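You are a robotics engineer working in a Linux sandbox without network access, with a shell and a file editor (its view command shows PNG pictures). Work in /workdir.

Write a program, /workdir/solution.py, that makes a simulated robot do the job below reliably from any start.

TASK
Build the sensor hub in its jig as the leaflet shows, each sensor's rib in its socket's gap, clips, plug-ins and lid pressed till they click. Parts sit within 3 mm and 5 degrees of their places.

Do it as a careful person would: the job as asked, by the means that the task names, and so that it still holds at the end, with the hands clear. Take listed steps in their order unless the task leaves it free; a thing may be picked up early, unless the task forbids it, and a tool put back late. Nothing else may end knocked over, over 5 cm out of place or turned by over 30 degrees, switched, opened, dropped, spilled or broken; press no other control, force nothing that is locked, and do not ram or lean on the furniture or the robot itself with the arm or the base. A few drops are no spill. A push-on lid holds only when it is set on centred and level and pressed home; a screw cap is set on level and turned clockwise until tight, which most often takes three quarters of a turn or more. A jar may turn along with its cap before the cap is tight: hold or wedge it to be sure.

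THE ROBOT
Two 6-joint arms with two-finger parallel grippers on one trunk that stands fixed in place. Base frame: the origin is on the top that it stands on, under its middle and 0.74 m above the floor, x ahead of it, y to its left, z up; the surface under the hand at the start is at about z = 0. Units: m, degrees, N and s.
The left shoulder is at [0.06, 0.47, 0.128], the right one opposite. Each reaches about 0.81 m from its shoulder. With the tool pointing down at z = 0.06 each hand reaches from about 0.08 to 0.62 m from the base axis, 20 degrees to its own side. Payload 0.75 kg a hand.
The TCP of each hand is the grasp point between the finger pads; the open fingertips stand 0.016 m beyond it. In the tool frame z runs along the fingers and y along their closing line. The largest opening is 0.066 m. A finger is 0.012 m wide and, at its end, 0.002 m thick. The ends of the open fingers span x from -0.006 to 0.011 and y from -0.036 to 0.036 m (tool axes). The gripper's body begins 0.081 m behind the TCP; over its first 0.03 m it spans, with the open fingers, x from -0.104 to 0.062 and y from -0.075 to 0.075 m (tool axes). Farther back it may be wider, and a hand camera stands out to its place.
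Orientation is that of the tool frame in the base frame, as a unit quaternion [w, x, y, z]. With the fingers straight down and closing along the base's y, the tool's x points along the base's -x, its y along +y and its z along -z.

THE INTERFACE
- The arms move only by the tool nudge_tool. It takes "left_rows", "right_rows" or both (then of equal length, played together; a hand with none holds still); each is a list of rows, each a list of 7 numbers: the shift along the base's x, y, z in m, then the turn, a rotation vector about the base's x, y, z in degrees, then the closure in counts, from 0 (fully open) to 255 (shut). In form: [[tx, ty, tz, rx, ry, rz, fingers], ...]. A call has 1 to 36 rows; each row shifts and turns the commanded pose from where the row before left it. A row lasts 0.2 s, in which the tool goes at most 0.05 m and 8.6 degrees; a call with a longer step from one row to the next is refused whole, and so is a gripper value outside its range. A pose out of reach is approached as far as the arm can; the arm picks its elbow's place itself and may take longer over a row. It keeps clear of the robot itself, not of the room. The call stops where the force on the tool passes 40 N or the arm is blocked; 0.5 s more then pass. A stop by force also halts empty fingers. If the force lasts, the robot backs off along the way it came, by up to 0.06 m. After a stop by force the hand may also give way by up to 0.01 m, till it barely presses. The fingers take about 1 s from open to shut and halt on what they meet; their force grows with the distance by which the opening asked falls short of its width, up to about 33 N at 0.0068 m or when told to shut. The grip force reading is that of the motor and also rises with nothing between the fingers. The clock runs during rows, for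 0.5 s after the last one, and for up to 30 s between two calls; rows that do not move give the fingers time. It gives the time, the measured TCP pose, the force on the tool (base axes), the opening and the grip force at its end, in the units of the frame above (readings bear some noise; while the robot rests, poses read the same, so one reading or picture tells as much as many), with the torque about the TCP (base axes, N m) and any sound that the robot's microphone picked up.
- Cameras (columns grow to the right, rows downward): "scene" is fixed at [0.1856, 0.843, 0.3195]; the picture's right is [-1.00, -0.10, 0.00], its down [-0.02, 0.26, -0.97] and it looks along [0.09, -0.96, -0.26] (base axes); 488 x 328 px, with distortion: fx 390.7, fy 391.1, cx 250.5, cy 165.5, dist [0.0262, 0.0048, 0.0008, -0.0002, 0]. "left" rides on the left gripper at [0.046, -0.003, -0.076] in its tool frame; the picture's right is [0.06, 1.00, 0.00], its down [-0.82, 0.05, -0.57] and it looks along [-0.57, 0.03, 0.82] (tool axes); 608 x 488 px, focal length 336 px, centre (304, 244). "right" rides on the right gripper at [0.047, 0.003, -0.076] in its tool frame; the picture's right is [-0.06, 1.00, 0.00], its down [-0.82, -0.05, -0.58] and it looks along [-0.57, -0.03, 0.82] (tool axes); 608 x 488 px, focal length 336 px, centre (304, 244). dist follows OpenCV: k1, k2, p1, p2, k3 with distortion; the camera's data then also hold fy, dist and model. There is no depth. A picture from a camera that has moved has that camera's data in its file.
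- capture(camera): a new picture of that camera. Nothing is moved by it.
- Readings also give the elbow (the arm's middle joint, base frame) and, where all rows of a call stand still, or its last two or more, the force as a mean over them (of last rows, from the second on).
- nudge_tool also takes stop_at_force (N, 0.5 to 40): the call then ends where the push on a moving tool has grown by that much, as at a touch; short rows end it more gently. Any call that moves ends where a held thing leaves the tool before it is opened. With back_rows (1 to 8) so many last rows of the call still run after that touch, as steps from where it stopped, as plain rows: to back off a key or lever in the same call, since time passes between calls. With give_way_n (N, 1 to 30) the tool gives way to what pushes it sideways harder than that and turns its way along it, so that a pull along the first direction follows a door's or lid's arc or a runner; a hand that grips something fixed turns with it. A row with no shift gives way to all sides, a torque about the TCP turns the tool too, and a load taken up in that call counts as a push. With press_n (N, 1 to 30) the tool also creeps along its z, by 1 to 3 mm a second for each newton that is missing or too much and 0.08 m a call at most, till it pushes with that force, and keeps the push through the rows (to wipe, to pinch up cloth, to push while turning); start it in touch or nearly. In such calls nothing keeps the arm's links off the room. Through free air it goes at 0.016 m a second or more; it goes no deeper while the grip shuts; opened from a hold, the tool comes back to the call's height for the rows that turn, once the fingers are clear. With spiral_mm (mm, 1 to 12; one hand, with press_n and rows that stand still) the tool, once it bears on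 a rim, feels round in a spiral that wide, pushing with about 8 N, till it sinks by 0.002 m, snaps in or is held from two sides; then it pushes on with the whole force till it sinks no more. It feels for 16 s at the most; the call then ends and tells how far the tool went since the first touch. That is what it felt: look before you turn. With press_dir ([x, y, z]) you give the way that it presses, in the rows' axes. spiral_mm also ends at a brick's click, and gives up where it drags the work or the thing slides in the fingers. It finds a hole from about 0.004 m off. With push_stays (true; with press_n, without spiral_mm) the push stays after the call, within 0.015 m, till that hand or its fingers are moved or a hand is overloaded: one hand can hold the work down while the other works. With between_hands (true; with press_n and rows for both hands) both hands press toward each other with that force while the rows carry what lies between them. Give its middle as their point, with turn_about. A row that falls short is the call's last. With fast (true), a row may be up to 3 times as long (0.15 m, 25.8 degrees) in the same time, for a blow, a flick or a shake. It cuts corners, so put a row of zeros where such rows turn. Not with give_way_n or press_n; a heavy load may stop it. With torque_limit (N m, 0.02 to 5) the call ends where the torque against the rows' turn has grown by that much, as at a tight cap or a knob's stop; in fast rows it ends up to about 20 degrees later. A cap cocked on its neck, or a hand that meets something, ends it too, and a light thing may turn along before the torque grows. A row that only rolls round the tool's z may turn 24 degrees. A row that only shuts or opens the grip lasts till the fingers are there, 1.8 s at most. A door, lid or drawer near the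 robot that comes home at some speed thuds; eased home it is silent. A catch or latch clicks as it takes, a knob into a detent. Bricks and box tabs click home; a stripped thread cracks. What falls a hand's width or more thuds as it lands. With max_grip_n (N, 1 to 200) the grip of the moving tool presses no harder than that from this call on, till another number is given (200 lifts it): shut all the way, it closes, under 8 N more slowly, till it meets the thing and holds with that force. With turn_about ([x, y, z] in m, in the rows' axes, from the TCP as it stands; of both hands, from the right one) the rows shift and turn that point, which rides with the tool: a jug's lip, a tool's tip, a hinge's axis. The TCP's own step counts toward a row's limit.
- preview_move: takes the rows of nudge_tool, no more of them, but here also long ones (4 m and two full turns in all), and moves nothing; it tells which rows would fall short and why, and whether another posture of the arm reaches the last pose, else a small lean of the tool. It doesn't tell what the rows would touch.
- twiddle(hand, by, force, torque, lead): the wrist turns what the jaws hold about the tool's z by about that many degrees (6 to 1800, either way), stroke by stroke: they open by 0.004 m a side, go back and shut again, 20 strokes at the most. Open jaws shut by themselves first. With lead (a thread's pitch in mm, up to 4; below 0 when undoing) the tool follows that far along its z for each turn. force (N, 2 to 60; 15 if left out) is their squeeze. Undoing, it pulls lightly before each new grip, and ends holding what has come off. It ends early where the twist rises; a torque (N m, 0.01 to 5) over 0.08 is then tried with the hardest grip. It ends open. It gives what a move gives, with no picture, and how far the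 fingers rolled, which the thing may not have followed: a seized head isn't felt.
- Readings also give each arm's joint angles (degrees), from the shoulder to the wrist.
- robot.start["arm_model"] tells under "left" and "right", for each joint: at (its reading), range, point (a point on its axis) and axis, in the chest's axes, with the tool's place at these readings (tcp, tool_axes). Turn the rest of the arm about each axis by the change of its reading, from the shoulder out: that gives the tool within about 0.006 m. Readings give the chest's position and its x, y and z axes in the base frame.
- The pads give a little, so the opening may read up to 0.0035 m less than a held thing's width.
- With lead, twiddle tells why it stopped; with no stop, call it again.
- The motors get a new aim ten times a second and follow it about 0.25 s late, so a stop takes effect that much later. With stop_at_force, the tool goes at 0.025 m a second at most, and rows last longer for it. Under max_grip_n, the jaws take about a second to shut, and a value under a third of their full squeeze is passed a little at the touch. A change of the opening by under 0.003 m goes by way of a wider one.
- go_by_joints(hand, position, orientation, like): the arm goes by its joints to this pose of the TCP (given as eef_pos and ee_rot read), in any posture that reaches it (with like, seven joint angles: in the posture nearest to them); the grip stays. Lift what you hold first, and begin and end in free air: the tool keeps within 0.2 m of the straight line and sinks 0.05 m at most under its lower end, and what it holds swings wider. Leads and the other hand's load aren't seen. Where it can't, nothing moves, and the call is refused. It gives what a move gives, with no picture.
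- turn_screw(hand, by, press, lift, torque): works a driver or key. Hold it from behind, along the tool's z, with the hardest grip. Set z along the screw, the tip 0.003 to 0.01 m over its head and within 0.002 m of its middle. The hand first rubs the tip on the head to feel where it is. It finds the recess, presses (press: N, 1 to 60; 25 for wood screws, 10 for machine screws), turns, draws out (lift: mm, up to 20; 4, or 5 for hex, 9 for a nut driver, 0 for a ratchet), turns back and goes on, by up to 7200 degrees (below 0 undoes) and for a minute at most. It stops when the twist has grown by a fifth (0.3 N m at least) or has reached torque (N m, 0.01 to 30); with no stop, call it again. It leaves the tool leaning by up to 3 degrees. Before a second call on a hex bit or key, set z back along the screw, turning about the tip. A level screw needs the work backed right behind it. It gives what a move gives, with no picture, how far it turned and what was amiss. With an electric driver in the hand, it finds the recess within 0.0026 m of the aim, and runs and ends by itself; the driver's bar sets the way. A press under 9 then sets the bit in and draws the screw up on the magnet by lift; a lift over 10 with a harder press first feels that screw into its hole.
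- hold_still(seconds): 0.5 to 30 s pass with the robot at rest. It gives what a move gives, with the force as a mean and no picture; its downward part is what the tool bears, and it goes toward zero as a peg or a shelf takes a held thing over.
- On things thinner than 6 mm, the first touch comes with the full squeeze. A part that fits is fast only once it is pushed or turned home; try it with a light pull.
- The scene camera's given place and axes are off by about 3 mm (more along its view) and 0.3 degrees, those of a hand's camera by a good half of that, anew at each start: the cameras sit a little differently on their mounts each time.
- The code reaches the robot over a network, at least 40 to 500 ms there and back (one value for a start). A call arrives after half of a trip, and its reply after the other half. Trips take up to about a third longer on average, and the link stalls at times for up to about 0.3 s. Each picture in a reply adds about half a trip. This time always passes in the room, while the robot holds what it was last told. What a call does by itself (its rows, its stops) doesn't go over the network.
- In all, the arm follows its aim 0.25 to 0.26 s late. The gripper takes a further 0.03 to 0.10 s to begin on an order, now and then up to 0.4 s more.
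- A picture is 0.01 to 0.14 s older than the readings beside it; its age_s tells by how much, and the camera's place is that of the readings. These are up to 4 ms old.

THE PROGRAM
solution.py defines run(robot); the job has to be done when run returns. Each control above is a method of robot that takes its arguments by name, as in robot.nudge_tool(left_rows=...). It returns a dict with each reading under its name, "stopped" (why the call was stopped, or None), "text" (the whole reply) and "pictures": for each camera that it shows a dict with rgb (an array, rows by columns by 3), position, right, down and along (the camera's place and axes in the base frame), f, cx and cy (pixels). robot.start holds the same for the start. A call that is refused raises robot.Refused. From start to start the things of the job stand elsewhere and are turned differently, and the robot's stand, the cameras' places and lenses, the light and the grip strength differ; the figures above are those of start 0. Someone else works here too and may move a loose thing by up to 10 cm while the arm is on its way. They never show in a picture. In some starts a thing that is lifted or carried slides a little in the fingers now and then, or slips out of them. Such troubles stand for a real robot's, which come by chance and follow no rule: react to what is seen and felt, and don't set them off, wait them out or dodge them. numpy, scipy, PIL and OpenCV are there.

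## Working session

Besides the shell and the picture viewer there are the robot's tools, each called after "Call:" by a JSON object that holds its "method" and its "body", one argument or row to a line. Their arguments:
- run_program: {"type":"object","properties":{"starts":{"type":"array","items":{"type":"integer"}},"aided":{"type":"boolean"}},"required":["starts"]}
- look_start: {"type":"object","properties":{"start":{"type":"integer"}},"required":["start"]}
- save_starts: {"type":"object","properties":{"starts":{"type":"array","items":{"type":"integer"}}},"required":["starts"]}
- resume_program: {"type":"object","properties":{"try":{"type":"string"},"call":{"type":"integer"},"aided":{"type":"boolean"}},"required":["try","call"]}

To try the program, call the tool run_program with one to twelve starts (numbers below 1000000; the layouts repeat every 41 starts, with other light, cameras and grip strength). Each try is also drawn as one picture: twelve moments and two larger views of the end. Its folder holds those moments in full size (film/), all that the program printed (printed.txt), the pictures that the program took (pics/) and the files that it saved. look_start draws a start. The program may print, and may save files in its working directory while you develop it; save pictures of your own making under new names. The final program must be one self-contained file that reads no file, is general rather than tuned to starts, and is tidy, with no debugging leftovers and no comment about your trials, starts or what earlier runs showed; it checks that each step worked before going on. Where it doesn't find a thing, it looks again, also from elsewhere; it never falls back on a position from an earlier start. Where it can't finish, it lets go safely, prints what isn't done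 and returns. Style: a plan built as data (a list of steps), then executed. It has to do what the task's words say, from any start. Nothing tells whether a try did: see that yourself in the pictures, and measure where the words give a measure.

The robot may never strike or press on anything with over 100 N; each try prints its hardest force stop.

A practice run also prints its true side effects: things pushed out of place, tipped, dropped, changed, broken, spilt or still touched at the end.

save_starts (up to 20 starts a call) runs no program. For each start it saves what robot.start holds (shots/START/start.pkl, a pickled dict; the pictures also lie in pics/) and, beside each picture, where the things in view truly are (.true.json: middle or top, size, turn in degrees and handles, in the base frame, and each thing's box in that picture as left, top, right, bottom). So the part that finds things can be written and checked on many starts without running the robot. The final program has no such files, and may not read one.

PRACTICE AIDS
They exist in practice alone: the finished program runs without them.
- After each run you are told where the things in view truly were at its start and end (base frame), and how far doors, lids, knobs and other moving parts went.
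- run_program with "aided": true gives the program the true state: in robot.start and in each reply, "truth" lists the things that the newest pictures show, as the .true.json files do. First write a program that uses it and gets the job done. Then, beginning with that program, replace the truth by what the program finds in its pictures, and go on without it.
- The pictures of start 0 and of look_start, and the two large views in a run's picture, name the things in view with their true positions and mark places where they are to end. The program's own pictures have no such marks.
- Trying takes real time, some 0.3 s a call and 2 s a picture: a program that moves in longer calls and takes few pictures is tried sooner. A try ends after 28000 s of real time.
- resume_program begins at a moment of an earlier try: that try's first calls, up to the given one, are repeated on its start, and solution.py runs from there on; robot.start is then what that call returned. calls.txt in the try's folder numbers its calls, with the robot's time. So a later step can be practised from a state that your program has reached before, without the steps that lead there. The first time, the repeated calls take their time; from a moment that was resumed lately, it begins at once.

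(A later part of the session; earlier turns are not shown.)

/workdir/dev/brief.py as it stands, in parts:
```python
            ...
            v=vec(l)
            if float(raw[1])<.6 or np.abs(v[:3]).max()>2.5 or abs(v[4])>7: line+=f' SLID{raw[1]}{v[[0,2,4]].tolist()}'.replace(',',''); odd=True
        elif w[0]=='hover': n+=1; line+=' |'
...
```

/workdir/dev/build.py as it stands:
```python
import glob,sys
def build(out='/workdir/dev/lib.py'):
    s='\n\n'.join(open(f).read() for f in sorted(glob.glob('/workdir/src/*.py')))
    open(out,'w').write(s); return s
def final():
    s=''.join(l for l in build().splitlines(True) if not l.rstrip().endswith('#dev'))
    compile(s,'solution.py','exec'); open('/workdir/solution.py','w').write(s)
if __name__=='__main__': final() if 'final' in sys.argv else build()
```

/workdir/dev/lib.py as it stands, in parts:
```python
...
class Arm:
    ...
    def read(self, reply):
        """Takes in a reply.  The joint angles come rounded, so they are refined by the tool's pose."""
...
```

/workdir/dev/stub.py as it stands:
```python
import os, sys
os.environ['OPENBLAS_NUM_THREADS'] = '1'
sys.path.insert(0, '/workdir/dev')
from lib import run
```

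```bash
cd /workdir; cat src/60_find.py src/30_view.py
```

```text
# ---------------------------------------------------------------------------- finding things

def grid(pitch, z, xs=BENCH_X, ys=BENCH_Y):
    return np.stack(np.meshgrid(np.arange(*xs, pitch), np.arange(*ys, pitch), z, indexing='ij'), -1)[:, :, 0]


def heights(things, points):
    """The height of the topmost surface at each point of the bench."""
    eye = np.add(WORK_MIDDLE, 100 * UP)
    rays = unit(np.reshape(points, (-1, 3)) - eye)
    return np.maximum(eye[2] + rays[:, 2] * cast_rays(things, eye, rays)[0], 0).reshape(np.shape(points)[:-1])


def middling(layers, weights):
    """The weighted median of a stack of layers."""
    rows = []
    for values, shares in zip(layers.swapaxes(0, 1), np.broadcast_to(weights, layers.shape).swapaxes(0, 1)):
        order = values.argsort(0)
        total = np.take_along_axis(shares, order, 0).cumsum(0)
        middle = np.take_along_axis(order, (total >= total[-1] / 2).argmax(0)[None], 0)
        rows.append(np.take_along_axis(values, middle, 0)[0])
    return np.array(rows)


def colour_cast(views):
    """How the tones in one camera's views differ from those of the paints, judged by the bare bench."""
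    points = grid(0.01, 0, (0.05, 0.5), (-0.45, 0.45)).reshape(1, -1, 3)
    tones = np.concatenate([sample(v.tones(2), v.project(points))[v.shows(v.project(points))] for v in views])
    return np.median(tones[tones[:, 1] < np.median(tones[:, 1])], 0) - BENCH_TONE


def from_above(views, points):
    """The tones that the views agree on at a level grid of points."""
    layers, weights = [np.broadcast_to(BENCH_TONE, points.shape)], [np.full(points.shape[:2], 0.01)]
    for view in views:
        pixels = view.project(points)
        layers.append(sample(view.tones(1.5), pixels) - np.float32(view.arm.cast))
        weights.append(view.shows(pixels) / norm(points - view.eye) ** 2)
    return middling(np.array(layers, np.float32), np.array(weights, np.float32)[..., None])


def find_large(views, name, level, count=1, scene=(), where=lambda points: True, pitch=4 * MM):
    """Finds things by matching their look from above, at the height of level, and then fitting their edges."""
    shape = SHAPES[name]
    reach = pitch * round(shape.radius / pitch + 3)
    points = grid(pitch, level)
    bench = from_above(views, points)
    bench[cv2.dilate(heights(scene, points), np.ones((3, 3))) > 0] = BENCH_TONE
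    bench = cv2.copyMakeBorder(bench, *[round(reach / pitch)] * 4, cv2.BORDER_CONSTANT, value=BENCH_TONE.tolist())
    patch = grid(pitch, level, *[(-reach, reach + pitch / 2)] * 2)
    yaws = np.arange(0, 360 / KINDS[name].turns, 6) * DEG
    likeness = []
    for yaw in yaws:
        look = cast_rays([Thing(name, frame(R=rot_z(yaw)))], 10 * UP, unit(patch.reshape(-1, 3) - 10 * UP))[1]
        look = cv2.GaussianBlur(look.reshape(patch.shape).astype(np.float32), (0, 0), 0.7)
        likeness.append(cv2.matchTemplate(bench, look, cv2.TM_CCOEFF_NORMED))
    best, fits = np.max(likeness, 0) * where(points), []
    for _ in range(count + 2):
        cell = np.unravel_index(best.argmax(), best.shape)
        best[norm(points - points[cell]) < 0.6 * shape.radius] = -1
        T = frame(points[cell] * (1, 1, 0), rot_z(yaws[np.argmax([layer[cell] for layer in likeness])]))
        chosen = best_views(views, shape, T, 8)
        flips = range(0, 360, 180 * KINDS[name].turns)
        guesses = [turned(T, (turn + flip) * DEG) for turn in range(-12, 13, 4) for flip in flips]
        T = search(chosen, shape, guesses, shape.radius / 3, shape.radius / 24)[0][1]
        T = search(chosen, shape, [turned(T, turn * DEG) for turn in range(-3, 4)], shape.radius / 10, 3 * MM)[0][1]
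        flat = fit(chosen, shape, T, spread(15, 0.5, 0.1, 5), (8, 5, 3, 2), 6, scene=scene)
        aslant = fit(chosen, shape, T, spread(15, 10, 8, 5), (16, 12, 8, 5, 3, 2), 6, scene=scene) if name in GRIPS else flat
        fits.append(aslant if aslant.score > flat.score + 0.1 else flat)
    fits.sort(key=lambda found: -found.score)
    trace(name, [round(float(f.score), 2) for f in fits])  #dev
    return [Thing(name, found.pose) for found in fits[:count] if found.score > 0.43]


def best_views(views, shape, T, count):
    worth = [view.share(shape, T) / norm(carry(T, shape.middle) - view.eye) for view in views]
    return [views[k] for k in np.argsort(worth)[::-1][:count] if worth[k] > 0]


def oddness(view, things):
    """At half size: how much each pixel differs from the level surface that it should show, and where that can be told."""
    tones = view.tones(1.0)[::2, ::2]
    size = tones.shape[:2]
    rays = view.rays(np.stack(np.meshgrid(*(2 * np.arange(n) for n in size[::-1])), -1))
    usable = (view.clear[::2, ::2] > 0) & (rays[..., 2] < -0.5)
    _, tone, rise = cast_rays(things, view.eye, rays[usable])
    surface = np.zeros(size, np.float32)
    surface[usable] = np.where(rise > 0.95, np.round(tone[:, 0], 2), 0)
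    odd, valid = np.zeros((*size, 3), np.float32), np.zeros(size, np.float32)
    scale = view.f / 2 / view.eye[2]
    window = (2 * int(0.012 * scale) + 1,) * 2
    mean = lambda image: cv2.blur(cv2.blur(image, window), window)
    for value, count in zip(*np.unique(surface[surface != 0], return_counts=True)):
        if count > (0.03 * scale) ** 2:
            weight = inside = cv2.erode((surface == value).astype(np.float32), np.ones((3, 3)))
            for _ in range(3):
                off = tones - mean(tones * weight[..., None]) / (mean(weight) + 1e-6)[..., None]
                weight = inside / (1 + (off * off).sum(2) / 0.01)
            odd += off * inside[..., None]
            valid += inside
    strength = np.minimum(norm(odd * np.float32([0.6, 1, 1])), 0.6)
    blur = lambda image: cv2.GaussianBlur(image, (0, 0), 0.003 * scale)
    return blur(strength) / np.maximum(blur(valid), 0.6), blur(valid)


def odd_spots(views, things, least, pitch=3 * MM):
    """Places, oddest first, where the views agree that there is something besides the known things."""
    points = grid(pitch, 0)
    points[..., 2] = heights(things, points) + 6 * MM
    layers, weights = [np.zeros(points.shape[:2])], [np.full(points.shape[:2], 1.0)]
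    for view in views:
        odd, valid = sample(np.dstack(oddness(view, things)), view.project(points) / 2).transpose(2, 0, 1)
        layers.append(odd)
        weights.append((valid > 0.45) / norm(points - view.eye) ** 3)
    odd = cv2.GaussianBlur(middling(np.array(layers, np.float32), np.array(weights, np.float32)), (0, 0), 1.2)
    xx, yy, xy = (cv2.Sobel(odd, -1, *order) for order in ((2, 0), (0, 2), (1, 1)))
    roundness = -(xx + yy) / 2 - np.hypot((xx - yy) / 2, xy)
    peaks = (roundness >= cv2.dilate(roundness, np.ones((7, 7)))) & (roundness > least) & (odd > 0.04)
    return points[peaks][np.argsort(-roundness[peaks])] - 6 * MM * UP


def resting(shape, R, place):
    """The pose of a shape that is turned by R and lies on the point place."""
    corners = shape.corners @ R.T
    middle = (corners.min(0) + corners.max(0)) / 2
    return frame(place - np.r_[middle[:2], corners[:, 2].min()], R)


def rest_poses(name, place, rest, step=15):
    """The poses of a part that lies in one way at a place, however it is turned."""
    R = rot_y(rest[1] * DEG) @ rot_x(rest[0] * DEG)
    yaws = np.arange(0, 360 / (KINDS[name].turns if abs(R[2, 2]) > 0.99 else 1), step) * DEG
    return [resting(SHAPES[name], rot_z(yaw) @ R, place) for yaw in yaws]


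def painted(views, place, name):
    """The area near a place that has the main colour of that kind of part, in the view that shows most."""
    paint = (TONES @ SHAPES[name].colours[0])[1:]
    points = grid(MM, 8 * MM, *[(-0.012, 0.0125)] * 2) + place
    areas = [0]
    for view in views:
        pixels = view.project(points)
        tones = np.log(sample(view.smooth, pixels)) @ TONES.T - view.arm.cast
        hue = tones[..., 1:]
        if norm(paint) > 0.2:
            like = (unit(hue) @ unit(paint) > 0.92) & (norm(hue) > 0.3 + max(0, BENCH_TONE[1:] @ unit(paint)))
        else:
            like = (norm(hue) < 0.17) & (tones[..., 0] > BENCH_TONE[0] - 0.6)
        areas.append((like & view.shows(pixels)).sum())
    return max(areas) * MM ** 2


def identify(views, name, place, scene, radius=12 * MM, enough=0.8):
    """The best fit of one kind of part lying somehow near a place; a score of enough ends the search."""
    shape, fits = SHAPES[name], []
    scene = [thing for thing in scene if thing.distance(place) < 0.04]
    ground = [thing for thing in scene if thing.name == 'tray']
    for rest in KINDS[name].rests:
        starts = []
        for _, T in search(views, shape, rest_poses(name, place, rest), radius, 1.5 * MM, 50, ground):
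            if len(starts) < 4 and all(angle_between(T, other) > 55 * DEG for other in starts):
                starts.append(T)
        doubt = spread(4, 1, 1 if abs(starts[0][2, 2]) > 0.99 else 6, 10)
        fits += [fit(views, shape, T, doubt, (5, 3, 2), 2.5, scene=scene) for T in starts]
        best = max(fits, key=lambda found: found.merit)
        if best.score > enough:
            break
    return best


def views_of(views, place, things, count):
    """The nearest views that have a clear sight of a place."""
    probes = place + np.array([(0, 0, 12), (9, 0, 6), (-9, 0, 6), (0, 9, 6), (0, -9, 6)]) * MM
    worth = []
    for view in views:
        shown = view.shows(view.project(probes))
        if shown.any():
            shown &= cast_rays(things, view.eye, unit(probes - view.eye))[0] > norm(probes - view.eye) - 15 * MM
        worth.append(shown.mean() ** 3 / norm(place - view.eye))
    return [views[k] for k in np.argsort(worth)[::-1][:count] if worth[k] > 0.2]


def find_small(views, things, wanted, where, good, least=0.015, most=45):
    """As many small parts of each kind as are wanted, at most, besides the known things and at places that pass where."""
    finds = []
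    for place in list(filter(where, odd_spots(views, things, least)))[:most]:
        scene = things + [thing for thing, _ in finds]
        if any(thing.distance(place + 4 * MM * UP) < 4 * MM for thing in scene if thing.name in SMALL):
            continue
        chosen = views_of(views, place, scene, 7)
        names = [name for name in SMALL if sum(t.name == name and score > 0.75 for t, score in finds) < wanted[name]]
        fits = {name: identify(chosen[:4], name, place, scene) for name in names if painted(chosen, place, name) > 25 * MM ** 2}
        if 'clip' in fits and 'spacer' in fits and norm(fits['clip'].pose[:2, 3] - fits['spacer'].pose[:2, 3]) < 8 * MM:
            del fits['spacer']
        name = max(fits, key=lambda n: fits[n].merit, default=None)
        trace('  spot', (place / MM).round(), len(chosen), {n: round(float(f.score), 2) for n, f in fits.items()})  #dev
        if name and fits[name].score > good + 0.15 * (len(chosen) < 2) and fits[name].count > 15:
            thing = Thing(name, fits[name].pose)
            inside = carry(thing.pose, 0.7 * thing.shape.probes + 0.3 * thing.shape.middle)
            if all(other.distance(inside) > -1 * MM for other in scene):
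                finds.append((thing, fits[name].score))
                trace_fit(chosen[:1], name, thing.pose, fits[name].score, 'found')  #dev
    finds.sort(key=lambda entry: -entry[1])
    return [thing for name in SMALL for thing in [t for t, _ in finds if t.name == name][:wanted[name]]]


def settled(name, T, things):
    """The pose T made exact where the part plainly lies flat on the bench or a tray; a round part has its x level."""
    shape, R = SHAPES[name], T[:3, :3]
    middle = carry(T, shape.middle)
    if KINDS[name].turns > 2 and abs(R[2, 2]) < 0.99:
        R = R @ rot_z(heading(R[2]) - np.pi / 2)
    ups = [(rot_y(b * DEG) @ rot_x(a * DEG) @ P[:3, :3])[2] for a, b in KINDS[name].rests or [(0, 0)] for P in alike(name, np.eye(4))]
    up = R @ max(ups, key=lambda v: v @ R[2])
    if up[2] > np.cos((5 if name in SMALL else 1.5) * DEG):
        R = from_rotvec(np.cross(up, UP)) @ R
    T = frame(middle - R @ shape.middle, R)
    above = carry(T, shape.corners)[:, 2].min() - heights([thing for thing in things if thing.name == 'tray'], middle)
    return raised(T, -above) if abs(above) < 2 * MM else T
# ---------------------------------------------------------------------------- pictures

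# Rows: brightness, red against blue, green against magenta.  Hue counts for more, as shadows spare it.
TONES = np.array([[1 / 3, 1 / 3, 1 / 3], [0.9, 0, -0.9], [-0.5, 1, -0.5]], np.float32)
BENCH_TONE = TONES @ np.log(PAINT['bench'])
SHADOW_REACH = 0.14     # this near to its camera, the hand's shadow may turn a weak contrast round


def camera_pose(picture):
    u, _, v = np.linalg.svd(np.c_[picture['right'], picture['down'], picture['along']])
    return frame(picture['position'], u @ v)


class View:
    """A hand camera's picture, taken at the joint angles q, with the best known pose of that camera."""

    def __init__(self, picture, arm, q, opening):
        self.picture, self.arm, self.q, self.opening = picture, arm, q, opening
        self.rgb = picture['rgb']
        self.f = picture['f']
        self.centre = np.array([picture['cx'], picture['cy']]) - 0.5
        self.refresh()

    def refresh(self):
        """Takes over what is now known of the arm; clear marks the pixels that no finger hides."""
        self.tool = self.arm.pose_at(self.q)
        self.pose = self.tool @ self.arm.mount
        hidden = np.ones(self.rgb.shape[:2], np.uint8)
        hidden[1:-1, 1:-1] = 0
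        for solid in finger_solids(self.opening) + knuckle_solids(self.opening):
            pixels = self.project(carry(self.tool, solid.corners))
            cv2.fillConvexPoly(hidden, cv2.convexHull(np.round(pixels).astype(np.int32)), 1)
        self.clear = 1 - cv2.dilate(hidden, np.ones((5, 5), np.uint8))

    @property
    @functools.lru_cache(10)
    def smooth(self):
        return cv2.GaussianBlur(self.rgb.astype(np.float32), (0, 0), 0.7) + 8

    @property
    def eye(self):
        return self.pose[:3, 3]

    def project(self, points):
        local = (points - self.eye) @ self.pose[:3, :3]
        return self.f * local[..., :2] / np.maximum(local[..., 2:], 0.012) + self.centre

    def rays(self, pixels):
        flat = (np.asarray(pixels, float) - self.centre) / self.f
        return unit(np.concatenate([flat, np.ones_like(flat[..., :1])], -1)) @ self.pose[:3, :3].T

    def on_level(self, pixels, z):
        rays = self.rays(pixels)
        return self.eye + rays * (z - self.eye[2]) / np.minimum(rays[..., 2:], -1e-3)

    def shows(self, pixels):
        h, w = self.clear.shape
        u, v = np.clip(np.round(pixels), 0, (w - 1, h - 1)).astype(int).T
        return self.clear[v, u].T > 0

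    def tones(self, blur):
        return cv2.transform(cv2.log(cv2.GaussianBlur(self.smooth, (0, 0), blur)), TONES)

    def share(self, shape, T):
        """How much of the shape lies in the clear part of the picture."""
        return self.shows(self.project(carry(T, shape.probes))).mean()


def cast_rays(things, eye, rays):
    """How far each ray runs till it meets one of the things, and the tone and the normal's rise there."""
    depth = np.full(len(rays), np.inf)
    tone, rise = np.tile(BENCH_TONE, (len(rays), 1)), np.ones(len(rays))
    for thing in things:
        shape, T = thing.shape, thing.pose
        to = carry(T, shape.middle) - eye
        near = np.flatnonzero((rays @ to) ** 2 >= to @ to - shape.radius ** 2)
        if len(near):
            d, face = shape.trace(carry(inverse(T), eye), rays[near] @ T[:3, :3])
            nearer = d < depth[near]
            hit, face = near[nearer], face[nearer]
            depth[hit], tone[hit], rise[hit] = d[nearer], shape.shades(T[2, :3])[face] @ TONES.T, shape.normals[face] @ T[2, :3]
    return depth, tone, rise


def sample(image, pixels):
    """The image at an n x m array of pixel positions."""
    return cv2.remap(image, np.ascontiguousarray(pixels, np.float32), None, cv2.INTER_LINEAR,
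                     borderMode=cv2.BORDER_REPLICATE)


class Edges:
    """The edges that a shape at about the pose T shows in one view."""

    def __init__(self, view, shape, T, pitch, scene=(), whole=False):
        self.view = view
        outline = shape.outline(carry(inverse(T), view.eye), pitch / view.f, 1.3 / view.f)
        points = carry(T, outline.points)
        rays = unit(points - view.eye)
        keep = view.shows(view.project(points)) | whole
        keep[keep] = cast_rays(scene, view.eye, rays[keep])[0] > norm(points[keep] - view.eye) - 1.5 * MM
        self.outline = Outline(*(column[keep] for column in outline))
        self.across = unit(np.cross(rays[keep], self.outline.tangents @ T[:3, :3].T))
        self.sides = (shape.shades(T[2, :3]) @ TONES.T)[self.outline.faces]
        point, side = np.nonzero(self.outline.faces < 0)
        beside = unit(rays[keep][point] + (2 * side[:, None] - 1) * self.across[point] * 1.3 / view.f)
        self.sides[point, side] = cast_rays(scene, view.eye, beside)[1]
        step = self.sides[:, 1] - self.sides[:, 0]
        self.contrast = unit(step)
        self.shadowed = (norm(step) < 0.7) & (norm(points[keep] - view.eye) < SHADOW_REACH)

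    def __len__(self):
        return len(self.contrast)

    def project(self, T):
        """Pixels, and unit normals in the picture, of the edge points."""
        points = carry(T, self.outline.points)
        pixels = self.view.project(points)
        along = unit(self.view.project(points + 1e-4 * self.outline.tangents @ T[:3, :3].T) - pixels)
        return pixels, along[:, ::-1] * (-1, 1)

    def match(self, T, reach):
        """Finds the likeliest picture edge within reach pixels of each model edge point."""
        pixels, self.normals = self.project(T)
        steps = np.arange(-np.ceil(reach) - 2, np.ceil(reach) + 2.1)
        line = pixels[:, None] + steps[:, None] * self.normals[:, None]
        along = (self.normals[:, ::-1] * (1, -1))[:, None]
        profile = sum(sample(self.view.smooth, line + k * along) for k in (-1.5, 0, 1.5))
        slope = ((profile[:, 2:] - profile[:, :-2]) / (2 * profile.mean(1, keepdims=True))) @ TONES.T
        agreed = np.einsum('ntc,nc->nt', slope, self.contrast)
        strength = 0.5 * (norm(slope) + np.where(self.shadowed[:, None], np.abs(agreed), agreed))
        before, here, after = strength[:, :-2], strength[:, 1:-1], strength[:, 2:]
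        steps = steps[2:-2]
        merit = np.where((here > before) & (here >= after), np.sqrt(np.abs(here)), 0) * np.exp(-(steps / reach) ** 2)
        pick = np.arange(len(pixels)), merit.argmax(1)
        a, b, c = before[pick], here[pick], after[pick]
        offset = steps[pick[1]] + np.clip(0.5 * (a - c) / np.minimum(a - 2 * b + c, -1e-9), -0.5, 0.5)
        self.found = pixels + offset[:, None] * self.normals
        self.seen = self.view.shows(pixels) & self.view.shows(self.found)
        self.weight = np.clip((b - 0.008) / 0.03, 0, 1) * (merit[pick] > 0) * self.seen

    def misses(self, T):
        """Pixels from each model edge to its match, and their derivative by a twist of T."""
        R = self.view.pose[:3, :3]
        arms = self.outline.points @ T[:3, :3].T
        local = (arms + T[:3, 3] - self.view.eye) @ R
        flat = local[:, :2] / local[:, 2:]
        miss = ((self.found - self.view.centre - self.view.f * flat) * self.normals).sum(1)
        push = np.c_[self.normals, -(self.normals * flat).sum(1)] @ R.T * (self.view.f / local[:, 2:])
        return miss, np.c_[push, np.cross(arms, push)]


class Fit(namedtuple('Fit', 'pose score crosswise count information')):
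    """score is the share of the count of edge points that the pictures bear out; crosswise is that of the level ones."""

    @property
    def merit(self):
        return self.count * (self.score - 0.45)


def fit(views, shape, T, doubt, reaches=(6, 3, 2), pitch=4, prior=None, scene=(), axes=np.eye(3)):
    """Refines the pose T of a shape on the edges of the views; doubt is the prior's spread in the given axes."""
    prior = T if prior is None else prior
    stiffness = np.kron(np.eye(2), axes) / doubt ** 2 @ np.kron(np.eye(2), axes.T)
    for reach in reaches:
        sets = [e for e in (Edges(view, shape, T, pitch, scene) for view in views) if len(e) > 5]
        if not sets:
            return Fit(T, 0.0, 0.0, 0, np.zeros((6, 6)))
        for _ in range(2):
            for edges in sets:
                edges.match(T, reach)
            trust = np.concatenate([edges.weight for edges in sets])
            for scale in (0.6, 0.4, 0.3):
                miss, slope = (np.concatenate(x) for x in zip(*(edges.misses(T) for edges in sets)))
                weight = trust / (1 + (miss / (scale * reach)) ** 2) ** 2
                information = (slope.T * weight) @ slope
                pull = slope.T @ (weight * miss) + stiffness @ twist_between(T, prior)
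                T = nudged(T, np.linalg.solve(information + stiffness, pull))
    seen = np.concatenate([edges.seen for edges in sets])
    level = np.concatenate([edges.normals[:, 1] for edges in sets]) ** 2
    borne = trust * np.exp(-0.5 * miss ** 2)
    return Fit(T, borne.sum() / max(seen.sum(), 1), borne @ level / max(seen @ level, 1), seen.sum(), information)


def search(views, shape, guesses, radius, step, points=120, scene=(), plane=np.eye(3)[:2]):
    """Slides each guessed pose up to radius each way in a plane: (score, pose) for each, best first."""
    steps = np.arange(-round(radius / step), round(radius / step) + 1) * step
    shifts = np.stack(np.meshgrid(steps, steps), -1).reshape(-1, 2) @ plane
    agreed, seen = np.zeros((2, len(guesses), len(shifts)))
    for view in views:
        distance = norm(carry(guesses[0], shape.middle) - view.eye)
        blur = max(1.2, view.f * step / distance)
        tones = np.dstack([view.tones(0.6 * blur), view.clear])
        R = view.pose[:3, :3]
        moves = (shifts @ R).astype(np.float32)
        for k, T in enumerate(guesses):
            edges = Edges(view, shape, T, max(2.0, 10 * view.f * shape.radius / distance / points), scene, whole=True)
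            if not len(edges):
                continue
            some = slice(None, None, 1 + len(edges) // (2 * points))
            sides = []
            for side in (-0.7, 0.7):
                beside = carry(T, edges.outline.points[some]) + side * blur * distance / view.f * edges.across[some]
                local = ((beside - view.eye) @ R).astype(np.float32)[:, None] + moves
                flat = local[..., :2] / np.maximum(local[..., 2:], 0.01)
                sides.append(sample(tones, flat * view.f + view.centre.astype(np.float32)))
            clear = sides[0][..., 3] * sides[1][..., 3]
            match = ((sides[1] - sides[0])[..., :3] @ edges.contrast[some, :, None].astype(np.float32))[..., 0]
            match = np.where(edges.shadowed[some, None], np.maximum(match, -0.7 * match), match)
            agreed[k] += (clear * match / (np.abs(match) + 0.15)).mean(0)
            seen[k] += clear.mean(0)
    scores = agreed / (seen + 0.3)
    return sorted(((s.max(), shifted(T, shifts[s.argmax()])) for s, T in zip(scores, guesses)), key=lambda r: -r[0])
```

```bash
cd /workdir; python3 - <<'E'
import re
s=open('dev/brief.py').read()
s=s.replace("if float(raw[1])<.6 or np.abs(v[:3]).max()>2.5 or abs(v[4])>7: line+=f' SLID{raw[1]}{v[[0,2,4]].tolist()}'","if max(float(raw[1]),float(raw[2]))<.55 or np.abs(v[:3]).max()>2.5 or abs(v[4])>7: line+=f' SLID{raw[1]}/{raw[2]}{v[[0,2,4]].tolist()}'")
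open('dev/brief.py','w').write(s)
E
python3 dev/build.py && cp dev/stub.py solution.py; cd dev; python3 -c "import lib"; python3 -m pyflakes lib.py 2>&1 | head; free -m; df -h /workdir | tail -1; cat ../src/20_models.py
```

```text
python3.13: No module named pyflakes
               total        used        free      shared  buff/cache   available
Mem:            3984         394        3528          13         299        3589
Swap:              0           0           0
/dev/vda        252G  6.1G   76G   8% /
# ---------------------------------------------------------------------------- the kit
# Sizes in mm.  Each model stands on z = 0, with x along the hub's length and y toward its back.

STUDS = [(-56, -36), (-56, 36), (46, -36), (56, 36)]
RELAY_SOCKETS = [(-30, 32), (30, 32)]
SENSOR_SOCKETS = [(-39, 0), (-13, 0), (13, 0), (39, 0)]
FUSE_SOCKET, BLOCK_SOCKET, HEATSINK = (18, -32), (-20, -32), (0, 32)
CORNERS = list(itertools.product((-1, 1), repeat=2))
LEDGE, FLOOR, SPACER_HEIGHT, BOARD_THICKNESS, TRAY_FLOOR = 12.8, 14.0, 13.1, 1.6, 4.0


def jig_solids():
    """The jig with the hub's base in it."""
    solids = [slab((0, 0), (221, 157.2), (0, 8), 'alloy'), slab((0, 0), (160, 102), (8, FLOOR), 'floor')]
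    solids += walls((0, 0), (170, 112), 5, (8, LEDGE), 'grey') + walls((0, 0), (162.6, 104.6), 3.55, (10, 20.4), 'grey')
    for a, b in CORNERS:
        solids += [box((a * 85.1, a * 95.7), (b * 35.4, b * 66.7), (8, 11.45), 'black'),
                   box((a * 60.5, a * 85.1), (b * 56.2, b * 66.7), (8, 11.45), 'black'),
                   disc((a * 103.8, b * 71.85), 4.3, (8, 8.3), 'dark')]
    for stud in STUDS:
        solids += [disc(stud, 2, (FLOOR, 34.3), 'brass', sides=12), disc(stud, 2, (34.3, 38), 'brass', 0.9, 12)]
    return solids


def board_solids():
    top = BOARD_THICKNESS
    solids = [slab((0, 0), (133.3, 91.8), (0, top), 'pcb'), slab(HEATSINK, (22, 16), (top, 4), 'grey')]
    solids += [slab((x, HEATSINK[1]), (1.9, 16), (4, 23.6), 'grey') for x in np.linspace(-10.05, 10.05, 6)]
    for stud in STUDS:
        solids += [disc(stud, 5.56, (1, top + 0.02), 'gold'), disc(stud, 3.4, (1, top + 0.04), 'dark')]
    solids += walls(FUSE_SOCKET, (20.9, 8), 1.5, (top, 8.1), 'black')
    solids += walls(BLOCK_SOCKET, (30.1, 19.1), 2.3, (top, 7.5), 'green')
    for socket in SENSOR_SOCKETS:
        solids += walls(socket, (25.2, 15.2), 2.3, (top, 5.2), 'beige', (2.25, 6.84))
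    for socket in RELAY_SOCKETS:
        solids += walls(socket, (25.1, 20.1), 2.3, (top, 7.5), 'black')
    return solids


def spacer_solids():
    return [disc((0, 0), 6.45, (0, SPACER_HEIGHT), 'white'), disc((0, 0), 3.45, (-0.03, SPACER_HEIGHT + 0.03), 'floor')]


def clip_solids():
    return [disc((0, 0), 6.33, (0, 12.7), 'yellow'), disc((0, 0), 6.33, (12.7, 14.7), 'amber', 5.25),
            disc((0, 0), 5.25, (12.7, 14.72), 'yellow'), disc((0, 0), 2.5, (-0.03, 1), 'dark')]


def relay_solids():
    return [slab((0, 0), (19.8, 15), (0, 24), 'blue'), slab((0, 0), (12.6, 8.5), (23, 24.05), 'white')]


def fuse_solids():
    return ([slab((0, 0), (18.4, 3.7), (6.7, 16.7), 'red'), slab((0, 0), (19, 4.8), (16.7, 19), 'red')]
            + [slab((x, 0), (5.3, 1.5), (0, 6.7), 'alloy') for x in (-4.7, 4.7)])


def block_solids():
    solids = [slab((0, 0), (25, 14.1), (0, 18), 'green')]
    for x in (-8.7, -2.9, 2.9, 8.7):
        solids += [disc((x, 0), 2, (17, 19.2), 'dark', sides=10)]
        solids += [slab((x, y), (3.8, 0.1), (9.8, 15.1), 'black') for y in (-7.05, 7.05)]
    return solids


def sensor_solids():
    return [slab((0, 0), (20, 10), (0, 12.5), 'white'), box((3, 6.1), (-4, -7.65), (0, 9.8), 'white'),
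            box((-9.5, -0.5), (-0.3, 0.3), (12.5, 30.5), 'brown'), box((-8.9, -0.9), (-1.5, 1.8), (30.5, 36.4), 'black')]


def lid_solids():
    return ([slab((0, 0), (170, 112), (0, 46), 'lid'), slab((0, 0), (111, 34), (46, 64.2), 'maroon')]
            + [slab((k * 10.2, y), (3.1, 15), (45, 46.05), 'dark') for k in range(-4, 5) for y in (-36, 36)])


def tray_solids():
    return (walls((0, 0), (230, 140), 5.5, (0, 7.5), 'black') + walls((0, 0), (225.5, 135.5), 1, (7.5, 10), 'black')
            + [slab((0, 0), (224, 134), (0, TRAY_FLOOR), 'tray')])


def leaflet_solids():
    return [prism([(-212, -96), (212, -96), (212, 96), (-212, 96)], [(-212, 52), (212, 52), (212, 60), (-212, 60)],
                  0, 265, 'lid')]


def foot_solids():
    """An arm's foot."""
    plate = placed([disc((0, 0), 106, (0, 8), 'black', sides=8)], frame(R=rot_z(np.pi / 8)))
    return plate + [disc((0, 0), 70, (0, 130), 'black')]


def mast_solids():
    return ([disc((0, 0), 52, (0, 55), 'black'), disc((-5, 0), 48, (55, 120), 'black', 32)]
            + placed([disc((0, 0), 22, (0, 400), 'black')], frame((0, 0, 0.06), rot_y(-0.3))))


# turns: in how many turns about its upright it is the same.  rests: the ways in which it may lie, in degrees about x and y.
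Kind = namedtuple('Kind', 'solids count turns rests', defaults=[1, 1, []])
KINDS = {
    'jig': Kind(jig_solids), 'mast': Kind(mast_solids), 'leaflet': Kind(leaflet_solids), 'foot': Kind(foot_solids),
    'tray': Kind(tray_solids, 2, 2), 'board': Kind(board_solids), 'lid': Kind(lid_solids, 1, 2),
    'spacer': Kind(spacer_solids, 4, 12, [(0, 0), (90, 0)]),
    'clip': Kind(clip_solids, 4, 12, [(0, 0), (90, 0), (180, 0)]),
    'relay': Kind(relay_solids, 2, 2, [(0, 0), (90, 0), (0, 90), (180, 0)]),
    'fuse': Kind(fuse_solids, 1, 2, [(88, 0), (120, 0), (60, 0), (25, 0), (0, 0), (0, 90), (180, 0)]),
    'block': Kind(block_solids, 1, 2, [(0, 0), (90, 0), (0, 90), (180, 0)]),
    'sensor': Kind(sensor_solids, 4, 1, [(0, 0), (90, -10), (-90, 0), (0, 90), (0, -90)]),
}
SHAPES = {name: Shape(kind.solids(), creases=name != 'tray') for name, kind in KINDS.items()}
SMALL = [name for name, kind in KINDS.items() if kind.rests]

# Each finger is a wedge: rows of z, lowest x, highest x, inner y and outer y (tool axes, y from its pad).
FINGER = np.array([(-35, -19.5, 19.6, 4.7, 20), (16.5, -1.8, 8.1, 0, 1.9)])
FINGERTIP = np.array([3.1, 0, 16.5]) * MM
HAND_BODY = [((-24, 24), (-75, 75), (-105, -55)), ((40, 62), (-10, 10), (-95, -70)), ((-108, -20), (-22, 22), (-140, -85))]
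WIDEST = 0.066


def finger_solids(opening):
    def outline(row, side):
        _, x0, x1, y0, y1 = row
        return [(x, side * (y + opening / 2 / MM)) for x, y in [(x0, y0), (x1, y0), (x1, y1), (x0, y1)][::side]]
    return [prism(outline(FINGER[0], side), outline(FINGER[1], side), *FINGER[:, 0], 'black') for side in (-1, 1)]


def knuckle_solids(opening):
    return [box((-22, 25), side * (opening / 2 / MM + np.array([6, 60])), (-66, -40), 'black') for side in (-1, 1)]


def hand_points():
    """Points on the shut hand, how each moves along y with the opening, and the room that each needs."""
    points = []
    for z in (16.5, 14, 11, 7, 2, -4, -11, -19, -28, -40):
        x0, x1, y0, y1 = FINGER[1, 1:] + (FINGER[0, 1:] - FINGER[1, 1:]) * (16.5 - z) / 51.5
        for x, y in itertools.product(np.linspace(x0, x1, 5), np.linspace(y0, y1, 2 if z > 5 else 3)):
            points += [(x, side * y, z, side / 2, 0.06 * (16.5 - z)) for side in (-1, 1)]
    for x, y, side in itertools.product((-22, 0, 25), (6, 22, 38), (-1, 1)):
        points.append((x, side * y, -42, side / 2, 5))
    for spans in HAND_BODY:
        grid = itertools.product(*(np.linspace(a, b, 2 + (b - a) // 25) for a, b in spans))
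        points += [(*point, 0, 8) for point in grid]
    points += [(0, 0, z, 0, 50) for z in (-130, -165, -200)]
    points = np.array(points)
    return points[:, :3] * MM, np.outer(points[:, 3], (0, 1, 0)), points[:, 4] * MM


HAND_POINTS, HAND_SLIDES, HAND_ROOM = hand_points()
```

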